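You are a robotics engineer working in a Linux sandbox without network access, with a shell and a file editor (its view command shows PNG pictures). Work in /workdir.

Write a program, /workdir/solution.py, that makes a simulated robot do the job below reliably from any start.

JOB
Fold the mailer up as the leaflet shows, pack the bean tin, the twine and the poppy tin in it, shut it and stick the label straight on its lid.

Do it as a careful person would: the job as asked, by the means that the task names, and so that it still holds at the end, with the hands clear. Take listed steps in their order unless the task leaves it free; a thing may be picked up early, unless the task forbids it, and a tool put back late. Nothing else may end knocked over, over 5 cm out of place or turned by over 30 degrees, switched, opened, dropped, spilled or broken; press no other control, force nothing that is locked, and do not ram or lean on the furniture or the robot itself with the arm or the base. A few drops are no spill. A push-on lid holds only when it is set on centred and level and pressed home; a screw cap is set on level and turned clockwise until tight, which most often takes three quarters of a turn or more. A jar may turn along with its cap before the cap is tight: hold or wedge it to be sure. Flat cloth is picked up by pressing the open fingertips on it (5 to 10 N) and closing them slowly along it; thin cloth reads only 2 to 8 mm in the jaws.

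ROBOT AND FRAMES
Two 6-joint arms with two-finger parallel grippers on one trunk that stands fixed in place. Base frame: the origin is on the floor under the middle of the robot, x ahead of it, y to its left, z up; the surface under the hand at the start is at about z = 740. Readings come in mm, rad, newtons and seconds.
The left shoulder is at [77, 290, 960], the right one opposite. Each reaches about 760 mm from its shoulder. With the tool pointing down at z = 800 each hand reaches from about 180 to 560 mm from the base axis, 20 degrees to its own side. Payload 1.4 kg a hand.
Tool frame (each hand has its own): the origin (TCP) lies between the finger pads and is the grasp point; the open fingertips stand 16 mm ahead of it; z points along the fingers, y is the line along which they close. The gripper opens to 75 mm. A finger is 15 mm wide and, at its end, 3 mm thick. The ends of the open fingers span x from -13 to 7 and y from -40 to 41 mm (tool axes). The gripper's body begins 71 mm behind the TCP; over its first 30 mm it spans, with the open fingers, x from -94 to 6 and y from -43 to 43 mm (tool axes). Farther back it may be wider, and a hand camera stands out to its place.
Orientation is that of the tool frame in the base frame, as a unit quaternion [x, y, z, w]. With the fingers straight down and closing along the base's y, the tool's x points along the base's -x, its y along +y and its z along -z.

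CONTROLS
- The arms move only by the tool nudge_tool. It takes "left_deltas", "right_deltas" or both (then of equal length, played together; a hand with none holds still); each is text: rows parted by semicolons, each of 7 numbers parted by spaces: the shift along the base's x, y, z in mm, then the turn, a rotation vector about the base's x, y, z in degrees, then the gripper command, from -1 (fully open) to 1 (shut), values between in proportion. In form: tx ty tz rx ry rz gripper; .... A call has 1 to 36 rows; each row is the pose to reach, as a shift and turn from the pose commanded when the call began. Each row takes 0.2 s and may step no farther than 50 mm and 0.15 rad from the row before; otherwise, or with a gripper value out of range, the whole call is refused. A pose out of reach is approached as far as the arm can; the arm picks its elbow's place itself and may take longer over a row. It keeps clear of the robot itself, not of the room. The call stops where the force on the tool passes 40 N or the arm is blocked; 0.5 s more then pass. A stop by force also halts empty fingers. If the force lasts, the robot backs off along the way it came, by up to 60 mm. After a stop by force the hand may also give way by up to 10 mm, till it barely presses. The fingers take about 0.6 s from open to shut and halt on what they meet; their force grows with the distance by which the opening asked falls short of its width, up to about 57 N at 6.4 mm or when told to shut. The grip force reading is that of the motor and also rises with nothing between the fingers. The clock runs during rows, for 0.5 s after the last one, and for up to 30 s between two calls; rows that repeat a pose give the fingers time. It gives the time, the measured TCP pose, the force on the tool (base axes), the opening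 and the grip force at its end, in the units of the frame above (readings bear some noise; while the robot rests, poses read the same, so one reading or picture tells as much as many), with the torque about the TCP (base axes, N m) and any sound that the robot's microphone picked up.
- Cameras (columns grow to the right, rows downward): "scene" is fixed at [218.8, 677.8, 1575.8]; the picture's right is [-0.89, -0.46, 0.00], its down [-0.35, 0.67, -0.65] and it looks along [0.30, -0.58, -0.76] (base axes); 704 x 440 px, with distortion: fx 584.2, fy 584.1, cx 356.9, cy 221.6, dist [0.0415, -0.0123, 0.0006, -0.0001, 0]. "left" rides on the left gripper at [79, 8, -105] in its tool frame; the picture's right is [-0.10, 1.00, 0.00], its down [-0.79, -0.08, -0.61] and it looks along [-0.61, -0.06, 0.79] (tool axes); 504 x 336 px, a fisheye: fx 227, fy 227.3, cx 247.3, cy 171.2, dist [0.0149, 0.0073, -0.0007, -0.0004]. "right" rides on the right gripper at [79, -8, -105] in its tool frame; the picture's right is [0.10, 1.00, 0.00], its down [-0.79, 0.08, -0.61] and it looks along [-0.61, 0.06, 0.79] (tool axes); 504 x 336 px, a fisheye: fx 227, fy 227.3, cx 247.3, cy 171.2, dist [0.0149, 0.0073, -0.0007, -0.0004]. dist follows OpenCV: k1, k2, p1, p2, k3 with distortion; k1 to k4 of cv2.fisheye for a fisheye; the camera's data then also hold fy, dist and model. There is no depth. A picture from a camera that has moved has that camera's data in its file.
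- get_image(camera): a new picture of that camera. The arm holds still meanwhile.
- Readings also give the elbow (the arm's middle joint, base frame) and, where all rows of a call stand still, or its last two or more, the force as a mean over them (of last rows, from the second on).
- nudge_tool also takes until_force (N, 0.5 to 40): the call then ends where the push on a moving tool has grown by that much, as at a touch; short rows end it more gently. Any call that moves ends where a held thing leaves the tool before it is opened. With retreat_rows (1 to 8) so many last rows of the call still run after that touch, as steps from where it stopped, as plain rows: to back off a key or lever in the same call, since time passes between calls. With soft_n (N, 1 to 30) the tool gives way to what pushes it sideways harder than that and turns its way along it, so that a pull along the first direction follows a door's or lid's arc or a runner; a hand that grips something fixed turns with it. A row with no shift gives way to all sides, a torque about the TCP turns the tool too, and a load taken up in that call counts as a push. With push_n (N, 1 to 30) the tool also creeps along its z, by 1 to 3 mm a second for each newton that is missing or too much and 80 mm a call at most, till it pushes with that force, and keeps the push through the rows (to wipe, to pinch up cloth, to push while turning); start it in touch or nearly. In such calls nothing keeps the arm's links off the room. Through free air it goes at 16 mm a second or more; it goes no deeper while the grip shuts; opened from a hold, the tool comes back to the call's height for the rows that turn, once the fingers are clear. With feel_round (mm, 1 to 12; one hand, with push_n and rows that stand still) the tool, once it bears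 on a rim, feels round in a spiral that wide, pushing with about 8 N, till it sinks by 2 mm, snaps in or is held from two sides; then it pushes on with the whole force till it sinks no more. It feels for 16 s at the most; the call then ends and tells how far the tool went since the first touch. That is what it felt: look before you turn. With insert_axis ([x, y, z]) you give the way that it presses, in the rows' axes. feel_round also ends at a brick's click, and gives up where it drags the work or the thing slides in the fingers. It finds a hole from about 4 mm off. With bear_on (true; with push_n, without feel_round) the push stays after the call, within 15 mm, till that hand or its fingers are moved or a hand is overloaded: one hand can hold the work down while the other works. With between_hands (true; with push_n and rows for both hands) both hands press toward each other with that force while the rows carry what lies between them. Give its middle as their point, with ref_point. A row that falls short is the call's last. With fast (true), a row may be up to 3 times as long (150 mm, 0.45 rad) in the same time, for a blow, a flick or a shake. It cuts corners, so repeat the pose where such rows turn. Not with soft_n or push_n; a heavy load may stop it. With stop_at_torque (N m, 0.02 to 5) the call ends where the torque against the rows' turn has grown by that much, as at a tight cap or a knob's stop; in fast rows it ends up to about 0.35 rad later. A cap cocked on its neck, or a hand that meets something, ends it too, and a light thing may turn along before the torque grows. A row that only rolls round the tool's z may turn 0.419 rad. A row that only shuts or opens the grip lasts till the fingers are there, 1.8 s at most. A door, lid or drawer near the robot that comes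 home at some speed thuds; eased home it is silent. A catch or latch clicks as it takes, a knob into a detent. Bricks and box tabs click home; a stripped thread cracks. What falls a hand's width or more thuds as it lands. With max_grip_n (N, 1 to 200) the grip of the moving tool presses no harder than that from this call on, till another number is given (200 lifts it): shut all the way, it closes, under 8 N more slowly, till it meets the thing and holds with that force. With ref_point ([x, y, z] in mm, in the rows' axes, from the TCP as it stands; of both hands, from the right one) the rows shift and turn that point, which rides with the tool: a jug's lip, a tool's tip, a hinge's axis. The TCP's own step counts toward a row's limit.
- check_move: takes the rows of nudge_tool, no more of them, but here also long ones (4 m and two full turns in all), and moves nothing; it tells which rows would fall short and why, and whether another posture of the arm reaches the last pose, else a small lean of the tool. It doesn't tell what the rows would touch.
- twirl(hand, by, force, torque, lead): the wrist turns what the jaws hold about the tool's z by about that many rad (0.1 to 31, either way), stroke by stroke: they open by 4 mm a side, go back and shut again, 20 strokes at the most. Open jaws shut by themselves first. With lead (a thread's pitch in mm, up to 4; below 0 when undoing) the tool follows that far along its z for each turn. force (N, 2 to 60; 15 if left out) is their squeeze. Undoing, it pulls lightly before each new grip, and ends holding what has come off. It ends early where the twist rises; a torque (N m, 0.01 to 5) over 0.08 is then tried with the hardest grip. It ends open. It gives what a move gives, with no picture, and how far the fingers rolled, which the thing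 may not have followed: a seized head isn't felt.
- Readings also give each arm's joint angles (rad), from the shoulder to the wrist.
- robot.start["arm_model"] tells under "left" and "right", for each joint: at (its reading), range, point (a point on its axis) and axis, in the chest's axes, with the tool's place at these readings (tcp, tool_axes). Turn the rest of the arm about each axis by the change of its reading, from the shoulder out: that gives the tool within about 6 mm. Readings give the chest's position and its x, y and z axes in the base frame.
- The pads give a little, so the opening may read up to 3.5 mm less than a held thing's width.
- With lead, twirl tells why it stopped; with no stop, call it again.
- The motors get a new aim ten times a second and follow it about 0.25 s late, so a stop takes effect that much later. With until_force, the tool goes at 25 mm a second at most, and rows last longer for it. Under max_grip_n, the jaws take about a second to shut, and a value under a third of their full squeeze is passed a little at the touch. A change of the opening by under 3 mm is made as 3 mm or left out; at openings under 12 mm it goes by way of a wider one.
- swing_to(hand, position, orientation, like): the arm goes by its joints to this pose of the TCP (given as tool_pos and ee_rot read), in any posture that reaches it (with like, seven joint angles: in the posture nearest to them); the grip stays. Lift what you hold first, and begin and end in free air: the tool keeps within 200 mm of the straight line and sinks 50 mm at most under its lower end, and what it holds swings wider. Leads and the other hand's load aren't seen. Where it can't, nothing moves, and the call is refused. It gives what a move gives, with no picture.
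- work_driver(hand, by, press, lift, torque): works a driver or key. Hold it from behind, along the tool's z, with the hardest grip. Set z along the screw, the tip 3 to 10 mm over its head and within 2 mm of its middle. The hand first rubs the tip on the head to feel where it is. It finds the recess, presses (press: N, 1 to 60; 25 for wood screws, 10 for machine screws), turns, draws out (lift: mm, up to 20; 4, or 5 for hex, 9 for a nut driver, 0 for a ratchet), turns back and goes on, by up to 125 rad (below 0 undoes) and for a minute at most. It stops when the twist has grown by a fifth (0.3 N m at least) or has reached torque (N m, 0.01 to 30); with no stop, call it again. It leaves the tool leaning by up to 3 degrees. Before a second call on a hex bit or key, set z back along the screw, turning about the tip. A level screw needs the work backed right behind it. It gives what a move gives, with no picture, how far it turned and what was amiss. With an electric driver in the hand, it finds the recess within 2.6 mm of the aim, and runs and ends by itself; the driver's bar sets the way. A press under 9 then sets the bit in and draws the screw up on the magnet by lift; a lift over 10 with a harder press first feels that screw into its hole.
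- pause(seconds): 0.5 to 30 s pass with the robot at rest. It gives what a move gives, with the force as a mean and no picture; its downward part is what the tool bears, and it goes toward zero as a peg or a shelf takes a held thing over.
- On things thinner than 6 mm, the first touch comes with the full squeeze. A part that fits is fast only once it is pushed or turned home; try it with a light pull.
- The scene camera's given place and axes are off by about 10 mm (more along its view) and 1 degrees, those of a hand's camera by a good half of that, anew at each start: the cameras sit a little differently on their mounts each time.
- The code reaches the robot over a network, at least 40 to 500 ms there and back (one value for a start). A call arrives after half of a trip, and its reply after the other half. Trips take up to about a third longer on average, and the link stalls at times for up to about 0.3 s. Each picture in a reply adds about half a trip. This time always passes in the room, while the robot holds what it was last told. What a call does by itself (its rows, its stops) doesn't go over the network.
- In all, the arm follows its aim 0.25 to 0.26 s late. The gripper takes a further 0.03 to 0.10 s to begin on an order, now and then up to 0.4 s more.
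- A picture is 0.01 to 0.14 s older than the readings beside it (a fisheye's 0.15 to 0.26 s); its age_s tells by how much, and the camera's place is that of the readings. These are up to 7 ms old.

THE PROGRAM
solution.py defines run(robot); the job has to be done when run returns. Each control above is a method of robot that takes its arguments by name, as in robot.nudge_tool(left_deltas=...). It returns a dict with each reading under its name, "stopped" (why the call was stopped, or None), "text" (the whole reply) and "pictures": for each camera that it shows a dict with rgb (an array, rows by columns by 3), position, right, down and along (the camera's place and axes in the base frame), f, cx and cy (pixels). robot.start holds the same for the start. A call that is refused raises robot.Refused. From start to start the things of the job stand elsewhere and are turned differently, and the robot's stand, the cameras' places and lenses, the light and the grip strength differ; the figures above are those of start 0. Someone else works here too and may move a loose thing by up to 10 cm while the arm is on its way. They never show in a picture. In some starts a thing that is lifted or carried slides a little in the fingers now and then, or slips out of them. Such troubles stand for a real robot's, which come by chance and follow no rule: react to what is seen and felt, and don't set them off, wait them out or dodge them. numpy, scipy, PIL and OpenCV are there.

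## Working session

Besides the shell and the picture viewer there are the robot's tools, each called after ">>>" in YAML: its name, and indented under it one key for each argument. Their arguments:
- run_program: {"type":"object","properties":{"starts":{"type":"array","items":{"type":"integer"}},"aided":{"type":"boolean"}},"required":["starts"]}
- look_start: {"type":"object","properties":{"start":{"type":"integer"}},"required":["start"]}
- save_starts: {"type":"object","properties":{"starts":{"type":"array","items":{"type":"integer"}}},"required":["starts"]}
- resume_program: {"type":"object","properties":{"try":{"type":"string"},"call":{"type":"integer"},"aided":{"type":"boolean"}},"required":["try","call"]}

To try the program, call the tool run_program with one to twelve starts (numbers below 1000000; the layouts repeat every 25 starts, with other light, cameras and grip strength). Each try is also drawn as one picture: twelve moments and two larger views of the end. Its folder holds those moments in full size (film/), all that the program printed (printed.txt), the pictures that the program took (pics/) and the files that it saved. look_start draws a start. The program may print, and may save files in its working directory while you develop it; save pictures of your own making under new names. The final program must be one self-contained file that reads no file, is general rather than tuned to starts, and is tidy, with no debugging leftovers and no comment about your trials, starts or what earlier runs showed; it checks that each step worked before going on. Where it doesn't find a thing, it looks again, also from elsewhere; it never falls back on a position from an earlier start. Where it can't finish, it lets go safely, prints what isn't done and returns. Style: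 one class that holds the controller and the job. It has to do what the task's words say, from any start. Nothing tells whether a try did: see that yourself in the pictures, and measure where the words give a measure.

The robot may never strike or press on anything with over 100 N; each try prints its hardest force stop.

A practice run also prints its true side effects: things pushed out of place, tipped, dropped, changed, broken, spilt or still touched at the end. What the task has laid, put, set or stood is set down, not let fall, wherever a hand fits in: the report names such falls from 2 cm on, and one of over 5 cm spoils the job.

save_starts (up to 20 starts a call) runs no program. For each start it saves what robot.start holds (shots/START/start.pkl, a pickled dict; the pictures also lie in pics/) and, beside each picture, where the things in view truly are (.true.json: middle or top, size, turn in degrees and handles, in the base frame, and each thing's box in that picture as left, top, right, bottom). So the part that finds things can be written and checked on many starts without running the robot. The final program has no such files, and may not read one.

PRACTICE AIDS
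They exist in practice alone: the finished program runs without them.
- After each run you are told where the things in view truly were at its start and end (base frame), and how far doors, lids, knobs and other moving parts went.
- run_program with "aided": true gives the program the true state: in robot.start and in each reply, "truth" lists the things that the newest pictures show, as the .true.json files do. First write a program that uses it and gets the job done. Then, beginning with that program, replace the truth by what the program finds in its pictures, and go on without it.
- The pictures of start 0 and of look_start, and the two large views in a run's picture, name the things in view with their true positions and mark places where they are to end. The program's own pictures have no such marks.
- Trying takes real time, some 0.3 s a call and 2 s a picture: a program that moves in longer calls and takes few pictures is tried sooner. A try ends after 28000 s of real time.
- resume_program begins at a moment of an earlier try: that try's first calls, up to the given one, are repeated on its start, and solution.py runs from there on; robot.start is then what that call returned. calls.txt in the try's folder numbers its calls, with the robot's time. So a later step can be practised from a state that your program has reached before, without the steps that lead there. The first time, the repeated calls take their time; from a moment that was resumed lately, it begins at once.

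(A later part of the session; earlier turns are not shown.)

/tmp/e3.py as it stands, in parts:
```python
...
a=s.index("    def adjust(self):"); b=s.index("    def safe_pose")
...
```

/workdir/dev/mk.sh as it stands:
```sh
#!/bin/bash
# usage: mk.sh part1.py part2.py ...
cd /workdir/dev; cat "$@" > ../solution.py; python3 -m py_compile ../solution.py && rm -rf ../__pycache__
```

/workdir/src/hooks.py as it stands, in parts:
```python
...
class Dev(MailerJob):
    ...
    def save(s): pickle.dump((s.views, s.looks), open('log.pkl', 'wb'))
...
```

View /tmp/a.png

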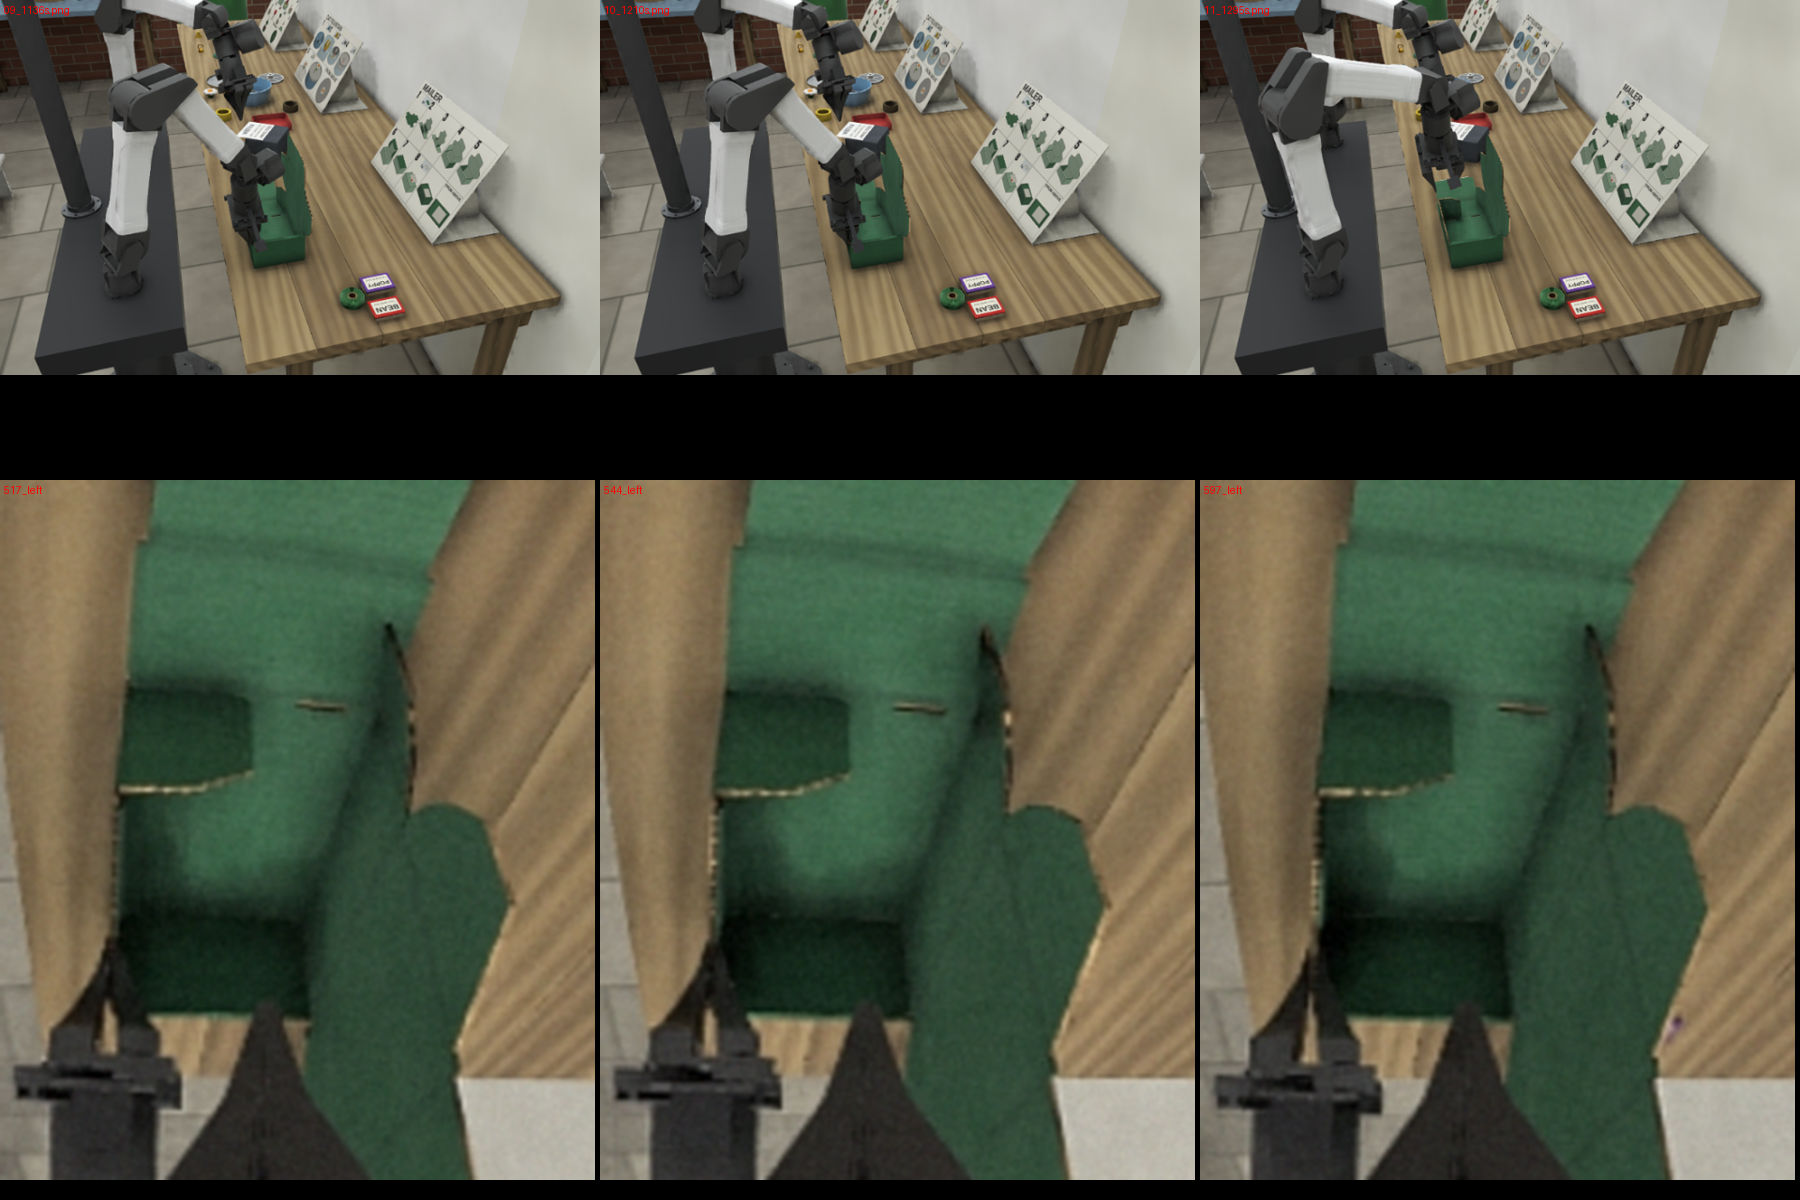

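```bash
cd /workdir; cat src/p4_see.py; ls runs/119_start5024/pics | grep png | awk -F_ '$1>330 && $1<500' | tr '\n' ' '
```

```text
    # ------------------------------------------------------------ seeing

    def arm_spheres(self, hand):
        """Balls (x, y, z, radius) that cover an arm."""
        place, turn, points, _ = chain(hand, self.read_joints(hand)[0])
        links = np.vstack([np.linspace(points[k], points[k + 1], 6) for k in (1, 2, 3)])
        half = self.opening(hand) / 2
        parts = np.array([(-44, 0, -140, 45), (-44, 0, -85, 62), (-20, 0, -35, 28 + half / 2), (0, half, 0, 16),
                          (0, -half, 0, 16), (85, 0, -113, 30), (35, 0, -116, 20)])
        return np.vstack([np.c_[links, np.full(len(links), 55)], np.c_[place + parts[:, :3] @ turn.T, parts[:, 3]]])

    def camera_pose(self, sight, calibration):
        values = calibration[UNKNOWNS[sight.camera]]
        if sight.camera == 'scene':
            return sight.given[0] + values[:3], rotation(values[3:]) @ sight.given[1]
        return hand_camera(sight.camera, values, *true_pose(sight.camera, values, *sight.given))

    def see(self, camera):
        """A new picture with its colour layers and the camera's pose."""
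        picture = self.robot.get_image(camera=camera)['pictures'][camera]
        view = Record(camera=camera, lens={key: picture[key] for key in ('model', 'dist', 'f', 'fy', 'cx', 'cy')})
        if camera == 'scene':
            left, _, right = np.linalg.svd(np.column_stack([picture[key] for key in ('right', 'down', 'along')]))
            view.given, view.doubt = (np.array(picture['position'], float), left @ right), (1, 0.001)
        else:
            view.given = self.read_joints(camera)
            view.doubt = (4, 0.012) if self.arms[camera].load.any() else (1, 0.003)
        if not any(sight.camera == camera for sight in self.sights):
            view.doubt = 15, 0.025 if camera == 'scene' else 0.07
        view.eye, view.axes = self.camera_pose(view, self.calibration)
        if self.casts.get(camera) is None:
            self.casts[camera] = colour_cast(view, picture['rgb'])
        vars(view).update(colour_layers(picture['rgb'], 0 if self.casts[camera] is None else self.casts[camera]))
        view.usable = usable_part(view)
        view.arms = np.vstack([self.arm_spheres(hand) for hand in HANDS if hand != camera])
        return view

    def overlook(self, hand, ahead, outward, roll=0):
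        """A picture of the table from high over a place on the hand's own side."""
        self.travel(hand, [ahead, outward * SIDE[hand], 960], yawed(roll * SIDE[hand]) @ leaning((3, 0, 0)), 0)
        return self.see(hand)

    def angle(self, crease):
        return self.state[SLOT[crease]]

    def expect(self, angles):
        for crease, angle in angles.items():
            self.state[SLOT[crease]] = angle

    def estimate(self, views, unsure):
        """Fit the mailer to pictures; `unsure` gives the range of the creases that may have changed much."""
        state = self.state.copy()
        spread = np.r_[12, 12, 0.7, 0.6, 0.6, 4, 0.3, np.full(len(PARTS) - 1, 4.)]
        spread[[SLOT[hand + ' top'] for hand in HANDS]] = 0.3
        for crease in unsure:
            spread[SLOT[crease]] = 10
        for crease, angle in self.locked.items():
            state[SLOT[crease]], spread[SLOT[crease]] = angle, 0.2
        for reaches in ((12, 7), (7, 4, 3)):
            for crease, (low, high) in unsure.items():
                trials = np.tile(state, (int((high - low) / 4) + 2, 1))
                trials[1:, SLOT[crease]] = np.linspace(low, high, len(trials) - 1)
                if crease == 'base':
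                    trials[:, SLOT['back']] = np.maximum(trials[:, SLOT['back']], trials[:, SLOT['base']])
                often_hidden = crease.endswith(('ear', 'wing'))
                state = best_state(views, trials,
                                   0.4 * often_hidden * np.abs(trials[:, SLOT[crease]] - self.angle(crease)))
            fit = fit_edges(views, state, spread, reaches)
            state = fit.state
        return fit

    def look(self, hand, stance=HIGH_VIEW, unsure=None):
        """Find the mailer's place and folds anew, if need be from elsewhere and all over the table."""
        unsure = {crease: span for crease, span in (unsure or {}).items() if crease not in self.locked}
        for where in (stance, FRONT_VIEW, HIGH_VIEW):
            self.fly(hand, *where)
            views = [self.see(camera) for camera in (hand, OTHER[hand], 'scene')]
            fit, known = self.estimate(views, unsure), self.state
            for view in (views[0], views[2]):
                if fit.share < 0.55:
                    self.state = search_table(view, known, range(-60, 61, 5))
                    fit = max(fit, self.estimate(views, unsure), key=lambda one: one.found)
            self.state = known
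            if fit.share >= 0.55 and fit.found > 40:
                self.state = fit.state
                return
        raise RuntimeError('the mailer cannot be made out')

    # ------------------------------------------------------------ calibration on the flat mailer

    def misfit(self, sight, calibration):
        """Weighted gap between where the model puts a camera and where its picture of the blank does."""
        x, y, yaw = calibration[sight.blank]
        eye, axes = self.camera_pose(sight, calibration)
        return sight.weight @ np.r_[eye - [x, y, 0] - yawed(yaw) @ sight.eye,
                                    rotvec(axes @ (yawed(yaw) @ sight.axes).T)]

    def measure_blank(self, view):
        """The camera's pose as the outline of the flat blank tells it."""
        view.doubt = 20, 0.08
        fit = fit_edges([view], self.state, np.zeros(len(SLOT)), (20, 14, 9, 5, 3, 3))
        if fit.share < 0.7:
            seen = search_table(view, self.state, range(-12, 13, 3))
            turn = yawed(self.state[5] - seen[5])
            view.eye, view.axes = self.state[:3] + turn @ (view.eye - seen[:3]), turn @ view.axes
            fit = fit_edges([view], self.state, np.zeros(len(SLOT)), (20, 14, 9, 5, 3, 3))
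        return fit

    def learn(self, view):
        """Add a picture of the flat blank to the calibration."""
        fit = self.measure_blank(view)
        if fit.share < 0.7 or fit.found < 60:
            return False
        view, back = corrected(view, fit.camera), yawed(-self.state[5])
        cover = fit.camera_cover + np.diag([0.4] * 3 + [0.0015] * 3) ** 2
        sight = Record(camera=view.camera, given=view.given, blank=len(self.guess) - np.array([3, 2, 1]),
                       eye=back @ (view.eye - [*self.state[:2], 0]), axes=back @ view.axes,
                       weight=np.linalg.cholesky(np.linalg.inv(cover)).T)
        sight.columns = np.r_[UNKNOWNS[view.camera], sight.blank]
        nudges = np.diag(self.guess_size)[sight.columns] / 100
        sight.slopes = np.column_stack([self.misfit(sight, self.calibration + nudge)
                                        - self.misfit(sight, self.calibration - nudge)
                                        for nudge in nudges]) * 50
        self.sights.append(sight)
        self.adjust()
        return True

    def adjust(self):
        """Robust least squares over all sights for both arms, the scene camera and the blank's places.

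        A sight that the others contradict is left out.
        """
        def solution():
            weighted = slopes * weights[:, None, None]
            cover = np.linalg.inv(np.eye(len(self.guess)) + np.tensordot(weighted, slopes, ((0, 1), (0, 1))))
            return cover @ ((self.guess - self.calibration) / self.guess_size - np.tensordot(misfits, weighted)), cover

        slopes, weights = np.zeros((len(self.sights), 6, len(self.guess))), np.ones(len(self.sights))
        for rows, sight in zip(slopes, self.sights):
            rows[:, sight.columns] = sight.slopes
        misfits = np.array([self.misfit(sight, self.calibration) for sight in self.sights])
        for _ in range(5):
            change, cover = solution()
            discord = [weight and rest @ np.linalg.solve(np.eye(6) - rows @ cover @ rows.T, rest)
                       for weight, rows, rest in zip(weights, slopes, misfits + slopes @ change)]
            if max(discord) < 150:
                break
            weights[np.argmax(discord)] = 0
        self.calibration = self.calibration + change * self.guess_size
        misfits = np.array([self.misfit(sight, self.calibration) for sight in self.sights])
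        sizes = np.sum(misfits ** 2, 1)
        weights /= max(1, np.median(sizes) / 5) + sizes / 60
        self.calibration = self.calibration + solution()[0] * self.guess_size
        self.state = flat_state(*self.calibration[-3:])

    def safe_pose(self, hand, joints):
        """Whether the hand is well off the table, the label feeder, the leaflet and the trunk."""
        place, turn = forward(hand, joints)
        x, y, z = (place + HAND_CORNERS @ turn.T).T
        return bool(np.all((z > np.where((y > 160) | (x < 205), 885, 800)) & (x < 610)))

    def viewpoint(self, hand):
        """Joint angles for a picture of the blank from a random side, safely reached."""
        centre, axes = self.site('left')
        for _ in range(3000):
            tip = centre + axes @ self.random.uniform((-60, -130, 65), (140, 130, 180))
            turn = yawed(heading(tip - shoulder(hand))) @ leaning(self.random.uniform((-8, -42, -105), (40, 42, 105)))
            joints, margin = inverse(hand, tip - turn @ TIP, turn)
            eye, camera = hand_camera(hand, np.zeros(42), tip, turn)
            x, y, _ = axes.T @ (eye + camera[:, 2] * (TABLE - eye[2]) / min(camera[2, 2], -0.1) - centre)
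            if margin > 0.08 and camera[2, 2] < -0.55 and eye[2] > 860 and -60 < x < 240 and abs(y) < 150 and all(
                    self.safe_pose(hand, part) for part in np.linspace(self.arms[hand].joints, joints, 12)[1:]):
                return joints
        raise RuntimeError('there is no room to look at the mailer')

    def learn_friction(self, hand):
        """How far each joint trails its command in either direction."""
        arm = self.arms[hand]
        arm.trails.append((arm.motion, inverse(hand, *arm.sent)[0] - self.read_joints(hand)[0]))
        motions, trails = np.moveaxis(arm.trails, 0, -1)
        low, high = (np.array([np.median([*trails[k][motions[k] * sign > 0.9],
                                          FRICTION_BIAS[k] + sign * FRICTION_LAG[k]])
                               for k in range(6)]) for sign in (-1, 1))
        arm.bias, arm.lag = (high + low) / 2, (high - low) / 2

    def find_blank(self):
        """The flat mailer as the scene camera sees it with the arms out of the way, or else as a hand's camera does."""
        for camera in ('scene', 'scene', 'right', 'left'):
            self.spread_arms()
            view = self.see(camera) if camera == 'scene' else self.overlook(camera, 340, 30)
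            state = search_table(view, flat_state(400, 0, 0), range(-180, 180, 5))
            fit = fit_edges([view], state, np.r_[20, 20, 0, 0, 0, 5, np.zeros(len(PARTS))], (12, 8, 5, 3, 3))
            if fit.share > 0.6 and fit.found > 80:
                self.state = fit.state
                return view
        raise RuntimeError('the flat mailer is not found')

    def calibrate(self, counts):
        """Picture the flat blank from many sides; begin again if it is moved meanwhile."""
        view = self.find_blank()
        for _ in range(3):
            before = list(self.sights), self.guess, self.guess_size, self.calibration
            place = self.state[[0, 1, 5]]
            self.guess, self.calibration = np.r_[self.guess, place], np.r_[self.calibration, place]
            self.guess_size = np.r_[self.guess_size, 50, 50, 5]
            self.learn(view)
            learnt = [self.calibrate_hand(hand, count) for hand, count in counts.items()]
            assumed = self.state
            view = self.find_blank()
            if all(learnt) and np.all(np.abs(self.state - assumed)[[0, 1, 5]] < (4, 4, 1.2)):
                return view
            self.sights, self.guess, self.guess_size, self.calibration = before
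            view = self.find_blank()
        raise RuntimeError('the arms cannot be calibrated')

    def calibrate_hand(self, hand, count):
        self.park(OTHER[hand])
        self.travel(hand, [350, 130 * SIDE[hand], 940], leaning((0, 0, 0)), FULL_GAP)
        good = 0
        for _ in range(2 * count):
            if good < count:
                self.sweep(hand, self.viewpoint(hand))
                self.learn_friction(hand)
                good += self.learn(self.see(hand))
        self.travel(hand, [350, 130 * SIDE[hand], 960], leaning((0, 0, 0)))
        self.travel(hand, [300, 300 * SIDE[hand], 985], leaning((0, 0, 0)))
        return good == count

    def survey_table(self, view):
        """How far the table is free behind the mailer in this view, and its near and right edges as seen from above."""
        x, y = map_points()[:, 0, 0], map_points()[0, :, 1]
        lane = table_top(view)[x > 600][:, (y > -130) & (y < 60)]
        above = self.overlook('right', 400, 290, 90)
        wood = table_top(above) & (from_above(above, above.wood) > 0.5)
        columns, rows = wood[:, (y > -360) & (y < -210)].T, wood[(x > 340) & (x < 650)]
        self.table = Record(near=np.percentile(x[columns[columns.any(1)].argmax(1)], 25),
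                            right=np.median(y[rows[rows.any(1)].argmax(1)]),
                            far=np.percentile(x[x > 600][lane.argmin(0)], 35) - MAP_CELL / 2)

331_scene.png 339_left.png 340_right.png 341_scene.png 345_left.png 346_right.png 347_scene.png 355_left.png 356_right.png 357_scene.png 365_left.png 366_right.png 367_scene.png 371_right.png 372_left.png 373_scene.png 379_left.png 380_right.png 381_scene.png 389_left.png 390_right.png 391_scene.png 395_right.png 396_left.png 397_scene.png 403_left.png 404_right.png 405_scene.png 413_left.png 414_right.png 415_scene.png 419_right.png 420_left.png 421_scene.png 427_right.png 428_left.png 429_scene.png 437_right.png 438_left.png 439_scene.png 447_right.png 448_left.png 449_scene.png 456_right.png 457_left.png 458_scene.png 464_right.png 465_left.png 466_scene.png 494_left.png 495_right.png 496_scene.png 
```

```bash
cd /workdir; cat src/p2_vision.py
```

```text
# ---------------------------------------------------------------- pictures

CARD_TINT = np.array([0.46, 0.21])      # logs of green over red and of green over blue, in white light
MAP_CORNER, MAP_CELL, MAP_SIZE = np.array([60., -620]), 4., (225, 320)


def project(view, points):
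    lens = view.lens
    x, y, z = np.moveaxis((np.asarray(points, float) - view.eye) @ view.axes, -1, 0)
    k = lens['dist']
    if lens['model'] == 'fisheye':
        radius = np.hypot(x, y) + 1e-9
        angle = np.arctan2(radius, z)
        scale = angle * np.polyval([*k[3::-1], 1], angle ** 2) / radius
    else:
        z = np.maximum(z, 1e-6)
        scale = np.polyval([k[1], k[0], 1], np.minimum((x * x + y * y) / z ** 2, 2)) / z
    return np.stack([lens['cx'] + lens['f'] * x * scale, lens['cy'] + lens['fy'] * y * scale], -1)


def sight_lines(view, pixels):
    """Unit vectors from the camera through these pixels."""
    lens = view.lens
    x, y = (pixels[..., 0] - lens['cx']) / lens['f'], (pixels[..., 1] - lens['cy']) / lens['fy']
    fisheye = lens['model'] == 'fisheye'
    terms = [*lens['dist'][3 if fisheye else 1::-1], 1]
    seen = radius = np.hypot(x, y) + 1e-9
    for _ in range(5):
        radius = seen / np.polyval(terms, radius ** 2)
    angle = radius if fisheye else np.arctan(radius)
    return np.stack([x * np.sin(angle) / seen, y * np.sin(angle) / seen, np.cos(angle)], -1) @ view.axes.T


def onto_level(view, lines, height=TABLE):
    """Where lines of sight meet a level plane (x and y)."""
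    return view.eye[:2] + lines[..., :2] * (height - view.eye[2]) / np.minimum(lines[..., 2:], -1e-3)


def sample(image, pixels):
    flat = np.asarray(pixels, np.float32).reshape(len(pixels), -1, 2)
    return cv2.remap(image, flat, None, cv2.INTER_LINEAR).reshape(pixels.shape[:-1])


def tints(rgb):
    smooth = cv2.GaussianBlur(rgb.astype(np.float32), (0, 0), 0.7) + 4
    return smooth, np.log(smooth[..., 1:2] / smooth[..., ::2])


def colour_cast(view, rgb):
    """The camera's colour cast, from the green card on the table before the robot; None if it sees too little of it."""
    smooth, tint = tints(rgb)
    pixels = project(view, map_points()[30:160, 80:250])
    bright, over_red, over_blue = (sample(layer, pixels) for layer in (smooth[..., 1], tint[..., 0], tint[..., 1]))
    card = (over_red > 0.28) & (over_blue > 0) & (bright > 60)
    return np.median([over_red[card], over_blue[card]], axis=1) - CARD_TINT if card.sum() > 1500 else None


def colour_layers(rgb, cast):
    """Images that tell green card, wood and the rest apart."""
    smooth, tint = tints(rgb)
    over_red, over_blue = np.moveaxis(tint - cast, -1, 0).astype(np.float32)
    bright = smooth[..., 1]
    green = (over_red > 0.22) & (over_blue > 0.07) & (bright > 22)
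    wood = (over_red < -0.05) & (over_red > -0.35) & (over_blue > 0.11) & (over_blue < 0.6) & (bright > 35)
    return dict(over_red=over_red, over_blue=over_blue, bright=bright, green=green, wood=wood,
                excess=bright * (1 - np.exp(-over_red)))


def usable_part(view):
    """The picture without its rim and without the gripper that carries the camera."""
    blind = np.pad(np.zeros(np.subtract(view.green.shape, 2), bool), 1, constant_values=True)
    if view.camera != 'scene':
        dark = np.uint8((view.bright < 105) & ~view.green & ~view.wood)
        dark = cv2.connectedComponents(cv2.morphologyEx(dark, cv2.MORPH_OPEN, np.ones((5, 5), np.uint8)))[1]
        own = np.unique(dark[-8, [20, dark.shape[1] // 2, -20]])
        blind |= np.isin(dark, own[own > 0])
    return np.float32(cv2.dilate(np.uint8(blind), np.ones((9, 9), np.uint8)) == 0)


def map_points():
    cells = np.stack(np.indices(MAP_SIZE), -1) * MAP_CELL + MAP_CORNER
    return np.dstack([cells, np.full(MAP_SIZE, TABLE)])


def drawn(outlines):
    """A map of the table with these outlines filled in."""
    image = np.zeros(MAP_SIZE, np.uint8)
    for outline in outlines:
        cells = (np.asarray(outline)[:, :2] - MAP_CORNER) / MAP_CELL
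        cv2.fillPoly(image, [np.round(cells[:, ::-1] * 16).clip(-3e4, 3e4).astype(np.int32)], 1, shift=4)
    return image


def distances(outlines):
    """For each place on the table, the distance to these outlines; negative inside them."""
    taken = drawn(outlines)
    return (cv2.distanceTransform(1 - taken, cv2.DIST_L2, 5) - cv2.distanceTransform(taken, cv2.DIST_L2, 5)) * MAP_CELL


def on_map(image, places):
    """A map's values at places that are given as complex numbers."""
    cells = (places - complex(*MAP_CORNER)) / MAP_CELL
    return image[tuple(np.rint(part).astype(int).clip(0, size - 1)
                       for part, size in zip((cells.real, cells.imag), MAP_SIZE))]


def blank_rim():
    """Points round the flat mailer, in its own frame, as complex numbers."""
    contour = cv2.findContours(drawn(panel_outlines(flat_state(400, 0, 0))), cv2.RETR_EXTERNAL,
                               cv2.CHAIN_APPROX_NONE)[0][0]
    return (contour[::6, 0, ::-1] * MAP_CELL + MAP_CORNER) @ [1, 1j] - 400


def from_above(view, layer):
    return sample(np.float32(layer), project(view, map_points()))


def table_top(view):
    """A map of the bare table and the card on it."""
    top = cv2.morphologyEx(np.uint8(from_above(view, view.wood | view.green) > 0.5), cv2.MORPH_CLOSE,
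                           np.ones((3, 3), np.uint8))
    regions = cv2.connectedComponents(top)[1]
    return regions == np.bincount(regions[top > 0]).argmax()


# ---------------------------------------------------------------- fitting the mailer to pictures

def edge_marks(spacing=7):
    """Points along all panel edges: their panel, place in the flat blank and direction."""
    parts, places, directions = [], [], []
    for part, (*_, outline) in enumerate(PANELS.values()):
        corners = np.array([(x, y, 0) for x, y in outline])
        for start, end in zip(corners, np.roll(corners, -1, axis=0)):
            count = int(np.linalg.norm(end - start) // spacing)
            parts += [part] * count
            places += [start + (end - start) * (k + 0.5) / count for k in range(count)]
            directions += [unit(end - start)] * count
    return np.array(parts), np.array(places), np.array(directions)


def blank_raster():
    """Which panel each square millimetre of the flat blank belongs to, as a bit."""
    raster = np.zeros((480, 520), np.int32)
    for part, (*_, outline) in enumerate(PANELS.values()):
        filled = cv2.fillPoly(np.zeros(raster.shape, np.uint8),
                              [np.int32(np.round((np.array(outline) + RASTER_ZERO)[:, ::-1] * 16))], 1, shift=4)
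        raster |= filled.astype(np.int32) << part
    return raster


def carried_by():
    """[panel, crease]: whether folding that crease moves that panel."""
    table = np.eye(len(PARTS), dtype=bool)
    for part, parent in enumerate(PARENTS):
        if parent is not None:
            table[part] |= table[parent]
    return table


RASTER_ZERO = np.array([145, 260])
MARK_PARTS, MARK_PLACES, MARK_DIRECTIONS = edge_marks()
RASTER, CARRIED = blank_raster(), carried_by()


def depths(frames, eye, lines):
    """[panel, line]: how far along each line of sight each panel is met (inf: not at all)."""
    turns, shifts = frames
    start = np.einsum('kij,ki->kj', turns, eye - shifts)[:, None]
    along = lines @ turns
    depth = -start[..., 2] / (along[..., 2] + 1e-12)
    cells = np.clip(start[..., :2] + depth[..., None] * along[..., :2] + RASTER_ZERO + 0.5,
                    0, np.array(RASTER.shape) - 1).astype(int)
    hit = RASTER[cells[..., 0], cells[..., 1]] >> np.arange(len(PARTS))[:, None] & 1
    return np.where((hit > 0) & (depth > 0), depth, np.inf)


def unhidden(view, lines, distances):
    """Whether things this far along the lines of sight are clear of the arms."""
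    offsets = view.arms[:, :3] - view.eye
    along = lines @ offsets.T
    aside = (offsets ** 2).sum(1) - along ** 2
    return ~((aside < view.arms[:, 3] ** 2) & (along > 0) & (along < np.reshape(distances, (-1, 1)))).any(1)


def silhouette(view, frames):
    """Edge marks on the mailer's outline as this camera sees it, with their outward normals in the picture."""
    turns, shifts = frames[0][MARK_PARTS], frames[1][MARK_PARTS]
    middle = np.einsum('nij,nj->ni', turns, MARK_PLACES) + shifts
    facing = np.sign(((view.eye - middle) * turns[..., 2]).sum(1, keepdims=True))
    points = middle + facing * turns[..., 2] * CARD / 2
    pixels = project(view, middle)
    tangents = project(view, middle + np.einsum('nij,nj->ni', turns, MARK_DIRECTIONS)) - pixels
    normals = tangents[:, ::-1] * [1, -1] / (np.linalg.norm(tangents, axis=1, keepdims=True) + 1e-9)
    ahead, behind = (np.isfinite(depths(frames, view.eye, sight_lines(view, pixels + normals * k))).any(0)
                     for k in (2.5, -2.5))
    distances = np.linalg.norm(middle - view.eye, axis=1)
    keep = ((ahead != behind) & (sample(view.usable, pixels) > 0.99)
            & unhidden(view, (middle - view.eye) / distances[:, None], distances))
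    return MARK_PARTS[keep], points[keep], np.where(ahead[:, None], -normals, normals)[keep]


def edge_offsets(view, pixels, normals, reach):
    """How far along each normal the green ends, and how far that edge is trusted."""
    offsets = np.arange(-reach - 3, reach + 3.01, 0.5)
    line = pixels[:, None] + offsets[:, None] * normals[:, None]
    over_red, excess = sample(view.over_red, line), sample(view.excess, line)
    fall = excess[:, 4:-8] - excess[:, 8:-4]
    score = np.where((over_red[:, :-12] > 0.24) & (over_red[:, 12:] < 0.12), fall, 0)
    best = (score * (1 - 0.3 * np.abs(offsets[6:-6]) / reach)).argmax(1).clip(1, fall.shape[1] - 2)
    rows = np.arange(len(best))
    before, peak, after = fall[rows, best - 1], fall[rows, best], fall[rows, best + 1]
    fine = np.clip((before - after) / (2 * (before + after - 2 * peak) - 1e-9), -1, 1)
    trust = np.where(over_red[rows, best + 12] < -0.05, 1, 0.25) * (score[rows, best] > 0)
    return offsets[6:-6][best] + fine / 2, trust


def corrected(view, change):
    """The view with its camera shifted (mm) and turned (rad)."""
    return Record(**{**vars(view), 'eye': view.eye + change[:3], 'axes': rotation(change[3:]) @ view.axes})


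def fit_edges(views, state, spread, reaches):
    """Fit the state (known to within spread) and each camera's pose to the edges of the green card."""
    size = len(state)
    scale = np.concatenate([spread, *(np.repeat(view.doubt, 3) for view in views)])
    solution = np.zeros(len(scale))
    for reach in reaches:
        change = solution * scale
        frames = panel_frames(state + change[:size])
        axes = np.einsum('kij,kj->ki', frames[0], CREASE_AXES)
        pivots = np.einsum('kij,kj->ki', frames[0], CREASE_POINTS) + frames[1]
        blocks, misses, trusts = [], [], []
        for k, view in enumerate(views):
            own = slice(size + 6 * k, size + 6 * k + 6)
            view = corrected(view, change[own])
            parts, points, normals = silhouette(view, frames)
            if len(parts) == 0:
                continue
            pixels = project(view, points)
            miss, trust = edge_offsets(view, pixels, normals, reach)
            slope = np.column_stack([((project(view, points + step) - pixels) * normals).sum(1) for step in np.eye(3)])
            block = np.zeros((len(parts), len(scale)))
            block[:, :3] = slope
            block[:, 3:6] = np.radians(np.cross(points - state[:3], slope) @ yawed(state[5]))
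            block[:, 6:size] = np.radians((np.cross(points[:, None] - pivots,
                                                    slope[:, None]) * axes).sum(2)) * CARRIED[parts]
            block[:, own] = -np.hstack([slope, np.cross(points - view.eye, slope)])
            blocks.append(block * scale), misses.append(miss), trusts.append(trust)
        if not blocks:
            return Record(state=state, found=0, share=0, spread=spread)
        block, miss, trust = np.vstack(blocks), np.concatenate(misses), np.concatenate(trusts)
        move, noise = np.zeros(len(scale)), max(1, reach / 4)
        for _ in range(4):
            weight = trust / (1 + ((miss - block @ move) / noise) ** 2) ** 2 / noise ** 2
            normal = block.T @ (block * weight[:, None]) + np.eye(len(scale))
            move = np.linalg.solve(normal, block.T @ (weight * miss) - solution)
        solution += move
    found = int(((trust > 0) & (np.abs(miss - block @ move) < 1.5)).sum())
    change, covariance = solution * scale, np.linalg.inv(normal) * np.outer(scale, scale)
    return Record(state=state + change[:size], spread=np.sqrt(np.diag(covariance))[:size], found=found,
                  share=found / len(miss), camera=change[size:size + 6],
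                  camera_cover=covariance[size:size + 6, size:size + 6])


def green_votes(view):
    """1 where a picture shows card, -1 where it shows the table, near 0 where something else may hide either."""
    return np.where(view.green, 1, np.where(view.wood, -1, -0.25 * (view.bright > 90))) * view.usable


def best_state(views, candidates, costs):
    """The candidate whose silhouette covers the green best, less its cost."""
    scores = -np.array(costs, float)
    frames = [panel_frames(state) for state in candidates]
    corners = np.vstack([np.vstack(panel_outlines(state)) for state in candidates])
    for view in views:
        pixels = project(view, corners)
        low, high = (np.clip(bound, 0, view.bright.shape[::-1]).astype(int)
                     for bound in (pixels.min(0) - 15, pixels.max(0) + 15))
        grid = np.stack(np.meshgrid(*(np.arange(a, b, 4) for a, b in zip(low, high))), -1).reshape(-1, 2)
        votes, lines = green_votes(view)[grid[:, 1], grid[:, 0]], sight_lines(view, grid)
        keep = (votes != 0) & ((votes > 0) | unhidden(view, lines, np.inf))
        scores += [np.isfinite(depths(frame, view.eye, lines[keep])).any(0) @ votes[keep] for frame in frames]
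    return candidates[int(scores.argmax())]


def search_table(view, state, yaws):
    """The state moved to wherever on the table its silhouette matches the green best."""
    votes, best = np.pad(from_above(view, green_votes(view)), 60), (-np.inf, state)
    for yaw in yaws:
        trial = state.copy()
        trial[5] += yaw
        shadow = drawn(onto_level(view, outline - view.eye) for outline in panel_outlines(trial))
        column, row, width, height = cv2.boundingRect(shadow)
        if width > 0:
            match = cv2.matchTemplate(votes, np.float32(shadow[row:row + height, column:column + width]), cv2.TM_CCORR)
            trial[:2] += (np.array(np.unravel_index(match.argmax(), match.shape)) - 60 - [row, column]) * MAP_CELL
            best = max(best, (match.max(), trial), key=lambda pair: pair[0])
    return best[1]


# ---------------------------------------------------------------- the goods and the label

TIN = np.array([(x, y, z) for x in (-35, 35) for y in (-24, 24) for z in (10, 16)], float)      # its coloured lid
REEL = np.array([(*level(angle)[:2] * 27, z) for angle in range(0, 360, 15) for z in (2, 17)])
GOODS = {'bean tin': TIN, 'twine': REEL, 'poppy tin': TIN}
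LABEL_LENGTH, LABEL_WIDTH, FEEDER_HEIGHT = 91., 110., 75.
LABEL = np.array([(x * LABEL_LENGTH / 2, y * LABEL_WIDTH / 2, FEEDER_HEIGHT) for x in (-1, 1) for y in (-1, 1)])
FEEDER = np.array([(x, y, 0.) for x, y in oblong(-46, 96, -60, 60)])       # with the label, about its middle
COMPASS = np.array([level(angle)[:2] for angle in range(0, 360, 8)])


def colour_of(view, name):
    """The pixels that may have the colour of a thing, and those that surely have."""
    red, blue = view.over_red, view.over_blue
    if name == 'bean tin':
        by_poppy_tin = cv2.dilate(np.uint8(colour_of(view, 'poppy tin')[1]), np.ones((15, 15), np.uint8))
        strength = -(red + 0.6 * blue) / 0.13 * (blue > -0.12) * (by_poppy_tin == 0)
    elif name == 'poppy tin':
        strength = -blue / 0.1 * (red < -0.02)
    elif name == 'twine':
        strength = red / 0.18 * (blue > 0.12)
    else:
        strength = 2. * ((np.abs(red) < 0.1) & (np.abs(blue) < 0.1) & (view.bright > 140) | (view.bright > 240))
    strength = strength * (view.bright > 18) * ((view.usable > 0) | (strength > 3))
    return strength > 1, strength > 1.9


def blobs(mask, sure):
    """The border pixels of each patch in a mask that has sure pixels; small gaps do not part a patch."""
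    mask, square = np.uint8(mask), np.ones((3, 3), np.uint8)
    patches = cv2.connectedComponents(cv2.dilate(mask, square))[1]
    rows, columns = np.nonzero(mask - cv2.erode(mask, square))
    borders = [np.c_[columns, rows][patches[rows, columns] == k]
               for k in np.flatnonzero(np.bincount(patches[sure]) > 15)]
    return [border.astype(float) for border in borders if len(border) > 35]


def fit_shape(view, contour, shape):
    """Place and yaw of a convex shape on the table that fills a contour, and by how much it may miss."""
    height = TABLE + shape[:, 2].max()
    outline = onto_level(view, sight_lines(view, contour), height)
    extents = (outline @ COMPASS.T).max(0)
    place, yaw = np.r_[(outline.min(0) + outline.max(0)) / 2, TABLE], 0
    for span in (90, 8, 1.5):
        trials = []
        for angle in yaw + np.linspace(-span, span, 19):
            corners = onto_level(view, place + shape @ yawed(angle).T - view.eye, height)
            gaps = extents - (corners @ COMPASS.T).max(0)
            shift = 2 * gaps @ COMPASS / len(COMPASS)
            trials.append((np.std(gaps - COMPASS @ shift), angle, gaps.mean(), shift))
        miss, yaw, excess, shift = min(trials, key=lambda trial: trial[0])
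        place[:2] += shift
    pixel = np.sum((place - view.eye) ** 2) / (view.eye[2] - height) / view.lens['f']
    return Record(place=place, yaw=wrapped(yaw, 180), miss=np.linalg.norm([miss, excess / 2, 0.6 * pixel]))
```

```bash
cd /workdir; python3 - <<'E'
from PIL import Image, ImageDraw
import os
d='runs/119_start5024/pics/'
names=['345_left','355_left','365_left','379_left','389_left','403_left','413_left','420_left','428_left','438_left','448_left','457_left']
W=Image.new('RGB',(1800,1000))
for i,n in enumerate(names):
    im=Image.open(d+n+'.png').convert('RGB').crop((150,0,350,222)).resize((300,333),Image.LANCZOS)
    ImageDraw.Draw(im).text((4,4),n,fill=(255,0,0)); W.paste(im,(i%6*300,i//6*333))
for i,n in enumerate(['357_scene','367_scene','381_scene','391_scene','405_scene','415_scene']):
    im=Image.open(d+n+'.png').convert('RGB').crop((240,130,400,310)).resize((300,333),Image.LANCZOS)
    ImageDraw.Draw(im).text((4,4),n,fill=(255,0,0)); W.paste(im,(i%6*300,666))
W.save('/tmp/a.png')
E
cat src/hooks.py; cat src/mk.sh
```

```text
# ================================================================ DEV ONLY
import pickle, glob, os, time, threading, _thread, traceback
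np.set_printoptions(precision=1, suppress=True, linewidth=200)
def dbg(*a):
    with open('dbg.txt', 'a') as f: print(*a, file=f)
def watchdog(sec):
    def stop():
        _thread.interrupt_main(); time.sleep(30); os._exit(1)
    t = threading.Timer(sec, stop); t.daemon = True; t.start()
TRUE = {'front wall': 'front', 'back wall': 'back', 'lid': 'lid', 'tuck flap': 'tuck'}
for _h in HANDS:
    TRUE.update({f'{_h} {a}': f'{_h} {b}' for a, b in (('front ear', 'front_ear'), ('back ear', 'back_ear'), ('lid wing', 'wing'), ('outer wall', 'outer'), ('wall top', 'top'), ('inner wall', 'inner'))})
def short(k): return k.replace('left ', 'L').replace('right ', 'R').replace('front_ear', 'fe').replace('back_ear', 'be')
class Spy:
    def __init__(s, robot, n): s.robot = robot; s.n = n; s.Refused = robot.Refused; s.start = robot.start; s.job = None; s.pics = 0
    def __getattr__(s, k):
        f = getattr(s.robot, k)
        def g(**kw):
            s.n += 1; r = f(**kw); s.job.note(r); s.pics += k == 'get_image'
            ex = [l for l in r['text'].split('\n') if not l.startswith(('time', 'left_', 'right_', 'chest', 'left joints', 'right joints', 'stops so', 'picture', 'truth'))]
            if k != 'get_image' and (ex or r['stopped']): dbg('   >>', s.n, str(ex)[:260])
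            return r
        return g
class Dev(MailerJob):
    verbose = True; holder = carried = None; locked = {}; reviving = False; detail = (); quiet = ('prise', 'slide', 'pick', 'clear_away', 'hover'); correct = False
    def __init__(s, robot):
        s.truth = {}; s.fresh = {}; s.said = {}; s.gauge = None; s.views = []; s.looks = []; s.note(robot.start)
        super().__init__(Spy(robot, 0)); s.robot.job = s
    def __getstate__(s): return {k: v for k, v in s.__dict__.items() if k not in ('robot', 'views', 'looks', 'reading')}
    def keep(s, name=None):
        s.calls = s.robot.n; os.makedirs('st', exist_ok=True); pickle.dump(s.__getstate__(), open(f'st/{name or s.calls}.pkl', 'wb'))
    def mark(s, name): s.keep(name); dbg('MARK', name, 'call', s.robot.n, 'real %.0f' % (time.time() - T0))
    def note(s, r):
        T = {t['name']: t for t in r.get('truth', [])}; s.truth.update(T); s.fresh = {TRUE[k[7:]]: t['now'] for k, t in T.items() if k[7:] in TRUE}
        m = T.get('mailer')
        if m:
            B = yawed(m['yaw'] + 90)
            for w, kids in (('back', ('lid', 'left back ear', 'right back ear')), ('front', ('left front ear', 'right front ear'))):
                for k in kids:
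                    t = T.get('mailer ' + k)
                    if t and w not in s.fresh and m['tilt'] < 3:
                        if k == 'lid': v = B.T @ (np.array(t['pivot']) - m['centre']) - [61.3, 0, 0]
                        else: v = B.T @ t['axis']; v = v * np.sign(v[2] + 1e-6) * [1 if w == 'back' else -1, 1, 1]
                        if v[2] > 0.1: s.fresh[w] = np.degrees(np.arctan2(v[2], v[0]))
            s.fresh.update(x=m['centre'][0], y=m['centre'][1], yaw=wrapped(m['yaw'] + 90), tilt=m['tilt'])
            if s.gauge is not None:
                p = s.mine(m['centre']); s.fresh.update(x=p[0], y=p[1], yaw=s.fresh['yaw'] + s.gauge[2])
        t, m = T.get('label'), T.get('mailer lid')
        if m and getattr(s, 'labelling', 0): s.lid = m
        if t and hasattr(s, 'lid'):
            m = s.lid; yaw = heading(m['axis']) + 90; v = yawed(yaw).T @ (np.array(t['centre']) - m['centre'])
            s.fresh.update(lx=v[0], ly=v[1], lz=t['centre'][2], lyaw=wrapped(t['yaw'] + 90 - yaw), ltilt=t['tilt'])
            if 'label feeder' in T: s.fresh.update(fx=T['label feeder']['centre'][0], fy=T['label feeder']['centre'][1])
    def label_on_lid(s):
        f = super().label_on_lid(); dbg(s.robot.n, 'LABEL seen', f and (np.round(f.place[:2], 1), round(f.yaw, 1)), 'true', [round(s.fresh.get(k, 99), 1) for k in ('lx', 'ly', 'lyaw', 'lid')], s.state[[0, 1, 5]]); return f
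    def stick_label(s):
        s.labelling = 1; super().stick_label()
    def mine(s, p): return yawed(s.gauge[2]) @ (np.array(p, float) - s.gauge[0]) + s.gauge[1] if s.gauge is not None else np.array(p, float)
    def changes(s):
        a = {k: round(v) for k, v in s.fresh.items() if abs(v - s.said.get(k, 0)) > 1.6}; s.said.update(a)
        return ' '.join('%s=%d' % (short(k), v) for k, v in a.items())
    def play(s, hand, plan, **o):
        ok = super().play(hand, plan, **o); s.keep(); tag = [f.name for f in traceback.extract_stack() if f.name not in ('play', 'glide', 'move', 'sweep', 'travel', 'fly', '<lambda>', '<genexpr>', 'insist', 'play2')][-1]
        if s.verbose and tag not in ('calibrate_hand', 'spread_arms') + s.quiet:
            c = s.changes(); axes = s.site(hand)[1]; e = axes.T @ (s.pose(hand)[0] - s.arms[hand].goal[0])
            if c or tag in s.detail or not (tag in ('look', 'rise') or np.linalg.norm(e) < 7):
                dbg(s.robot.n, tag, hand[0], np.round(s.where(hand)), 'err', np.round(e), 'op %.0f' % s.opening(hand), *(['F', np.round(axes.T @ s.reading[hand + '_force'])] if np.abs(s.arms[hand].load[:3]).max() > 6 else []), *(['tilt %.1f gf %.0f' % (np.degrees(np.arcsin(s.pose(hand)[1][2, 1])), s.reading[hand + '_grip_force'])] if tag == 'prise' else []), c)
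        if s.fresh.get('tilt', 0) > 50: raise RuntimeError('tipped')
        return ok
    def see(s, camera):
        v = super().see(camera); v.index = s.robot.pics - 1
        s.views.append(dict({k: getattr(v, k) for k in ('camera', 'lens', 'eye', 'axes', 'doubt', 'arms', 'given', 'index')}, cast=s.casts[camera], call=s.robot.n, fresh=dict(s.fresh), state=s.state.copy(),
                            things={k: (s.mine(t['centre']), t['yaw'] + (s.gauge[2] if s.gauge else 0), t['tilt']) for k, t in s.truth.items() if k in (*GOODS, 'label')}))
        s.keep(); return v
    def learn(s, view):
        ok = super().learn(view)
        if not ok: dbg('  learn failed', s.robot.n, view.camera)
        return ok
    def calibrate(s, counts):
        v = super().calibrate(counts); m = s.truth.get('mailer')
        dbg('calibrated', {c: '%.1f' % np.mean([np.sum(s.misfit(k, s.calibration) ** 2) / 6 for k in s.sights if k.camera == c] or [0]) for c in UNKNOWNS}, s.state[[0, 1, 5]], m and (m['centre'], m['yaw'] + 90))
        for h in HANDS: dbg('   ', h, 'lag', s.arms[h].lag * 1e3, 'bias', s.arms[h].bias * 1e3, 'foot', s.errors(h)[30:33], 'cam', s.errors(h)[6:9])
        if m:
            a = np.array(s.truth['mailer left inner wall']['pivot']) - s.truth['mailer right inner wall']['pivot'] if all(f'mailer {h} inner wall' in s.truth for h in HANDS) else level(m['yaw'] + 180)
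            yaw = heading(a) - 90; yaw = yaw if abs(wrapped(yaw - m['yaw'] - 90)) < 0.7 else m['yaw'] + 90
            s.gauge = np.r_[m['centre'][:2], 0], np.r_[s.state[:2], 0], wrapped(s.state[5] - yaw)
        return v
    def survey_table(s, view): super().survey_table(view); dbg(s.table)
    def spot(s, view, name):
        f = super().spot(view, name); t = s.truth.get(name)
        dbg(s.robot.n, 'spot', name, view.camera, f and (f.place[:2], round(f.yaw), round(f.miss, 1)), 'err', f and t and ((f.place - s.mine(t['centre']))[:2], round(wrapped(f.yaw - t['yaw'] - (90 if name == 'label' else 0), 180)))); return f
    def estimate(s, views, unsure):
        fit = super().estimate(views, unsure); s.last = Record(found=fit.found, share=fit.share, spread=fit.spread)
        s.looks.append(dict(views=[v.index for v in views], unsure=unsure, locked=dict(s.locked), prior=s.state.copy(), fit=fit.state.copy(), fresh=dict(s.fresh))); return fit
    def look(s, hand, stance=HIGH_VIEW, unsure=None):
        try: super().look(hand, stance, unsure)
        except RuntimeError as e:
            dbg('LOOK FAILED', e)
            if not (s.correct and s.fresh): raise
        true = {}
        for v in s.views[-3:]: true.update(v['fresh'])
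        bad = {k: s.angle(k) - v for k, v in true.items() if k in SLOT and abs(s.angle(k) - v) > (1.4 if k in ('x', 'y', 'yaw') else 2.5 if k in (unsure or ()) or k in ('front', 'back') else 6)}
        dbg(s.robot.n, 'LOOK', hand[0], '%d %.2f' % (s.last.found, s.last.share), ' '.join('%s=%.0f' % (short(k), s.angle(k)) for k in unsure or ()), '| off:', ' '.join('%s%+.0f' % (short(k), v) for k, v in bad.items()), '|', s.changes())
        if s.correct and true.get('tilt', 0) < 4: s.expect({k: true[k] for k, v in bad.items() if abs(v) > 4})
        s.keep()
    def carry_out(s, name, stage):
        ok = super().carry_out(name, stage)
        if ok: s.mark(stage.__name__)
        if ok and s.truth and stage.__name__ in ('pack', 'shut'):
            T = s.truth; m = T['mailer']; B = yawed(m['yaw'] + 90); dbg('GOODS', *[np.round(B.T @ (np.array(T[k]['centre']) - np.r_[m['centre'][:2], 740])) for k in GOODS])
        s.save(); return ok
    def withdraw(s): dbg('SETBACK', traceback.format_exc().strip().split('\n')[-1], [f.name for f in traceback.extract_tb(__import__('sys').exc_info()[2])]); super().withdraw()
    def stages(s):
        L = super().stages(); names = [f.__name__ for _, f in L]
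        return [a for a in L[names.index(s.first) if s.first else 0:names.index(s.final) + 1 if s.final else None]]
    def save(s): pickle.dump((s.views, s.looks), open('log.pkl', 'wb'))
def begin(robot, state=None):
    global T0; T0 = time.time()
    if state is None: return Dev(robot)
    D = [pickle.load(open(glob.glob('/workdir/runs/%s*/st/%s.pkl' % tuple(one.split('/')))[0], 'rb')) for one in state.split('|')]
    d = Dev.__new__(Dev); d.__dict__.update(min(D, key=lambda k: sum(min(np.linalg.norm(k['arms'][h].sent[0] - robot.start[h + '_tool_pos']), np.linalg.norm(forward(h, k['arms'][h].joints)[0] - robot.start[h + '_tool_pos'])) for h in HANDS)))
    d.views = []; d.looks = []; d.robot = Spy(robot, d.calls); d.robot.job = d; d.reading = robot.start; return d
def go(robot, state=None, first=None, final=None, limit=2400, extra=None, until=None):
    if until: limit = until - time.time()
    if until and limit < 420: return
    watchdog(limit); d = begin(robot, state); d.first = first; d.final = final
    try: extra(d) if extra else d.work()
    except BaseException: dbg(traceback.format_exc()); print(traceback.format_exc()[-600:])
    dbg('END', d.robot.n, 'real %.0f' % (time.time() - T0)); d.save()
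#!/bin/bash
# mk.sh            -> final program
# mk.sh 'go(robot,...)' -> dev program
cd /workdir/src; cat p1_math.py p2_vision.py p3a_tables.py p3_control.py p4_see.py p5_goods.py p6_fold.py $(ls p7*.py p8*.py 2>/dev/null) p9_end.py > job.py
if [ -z "$1" ]; then cp job.py ../solution.py; else (cat job.py hooks.py; [ -n "$2" ] && cat "$2"; echo "def run(robot): $1") > ../solution.py; fi
python3 -m py_compile ../solution.py && rm -rf ../__pycache__
```

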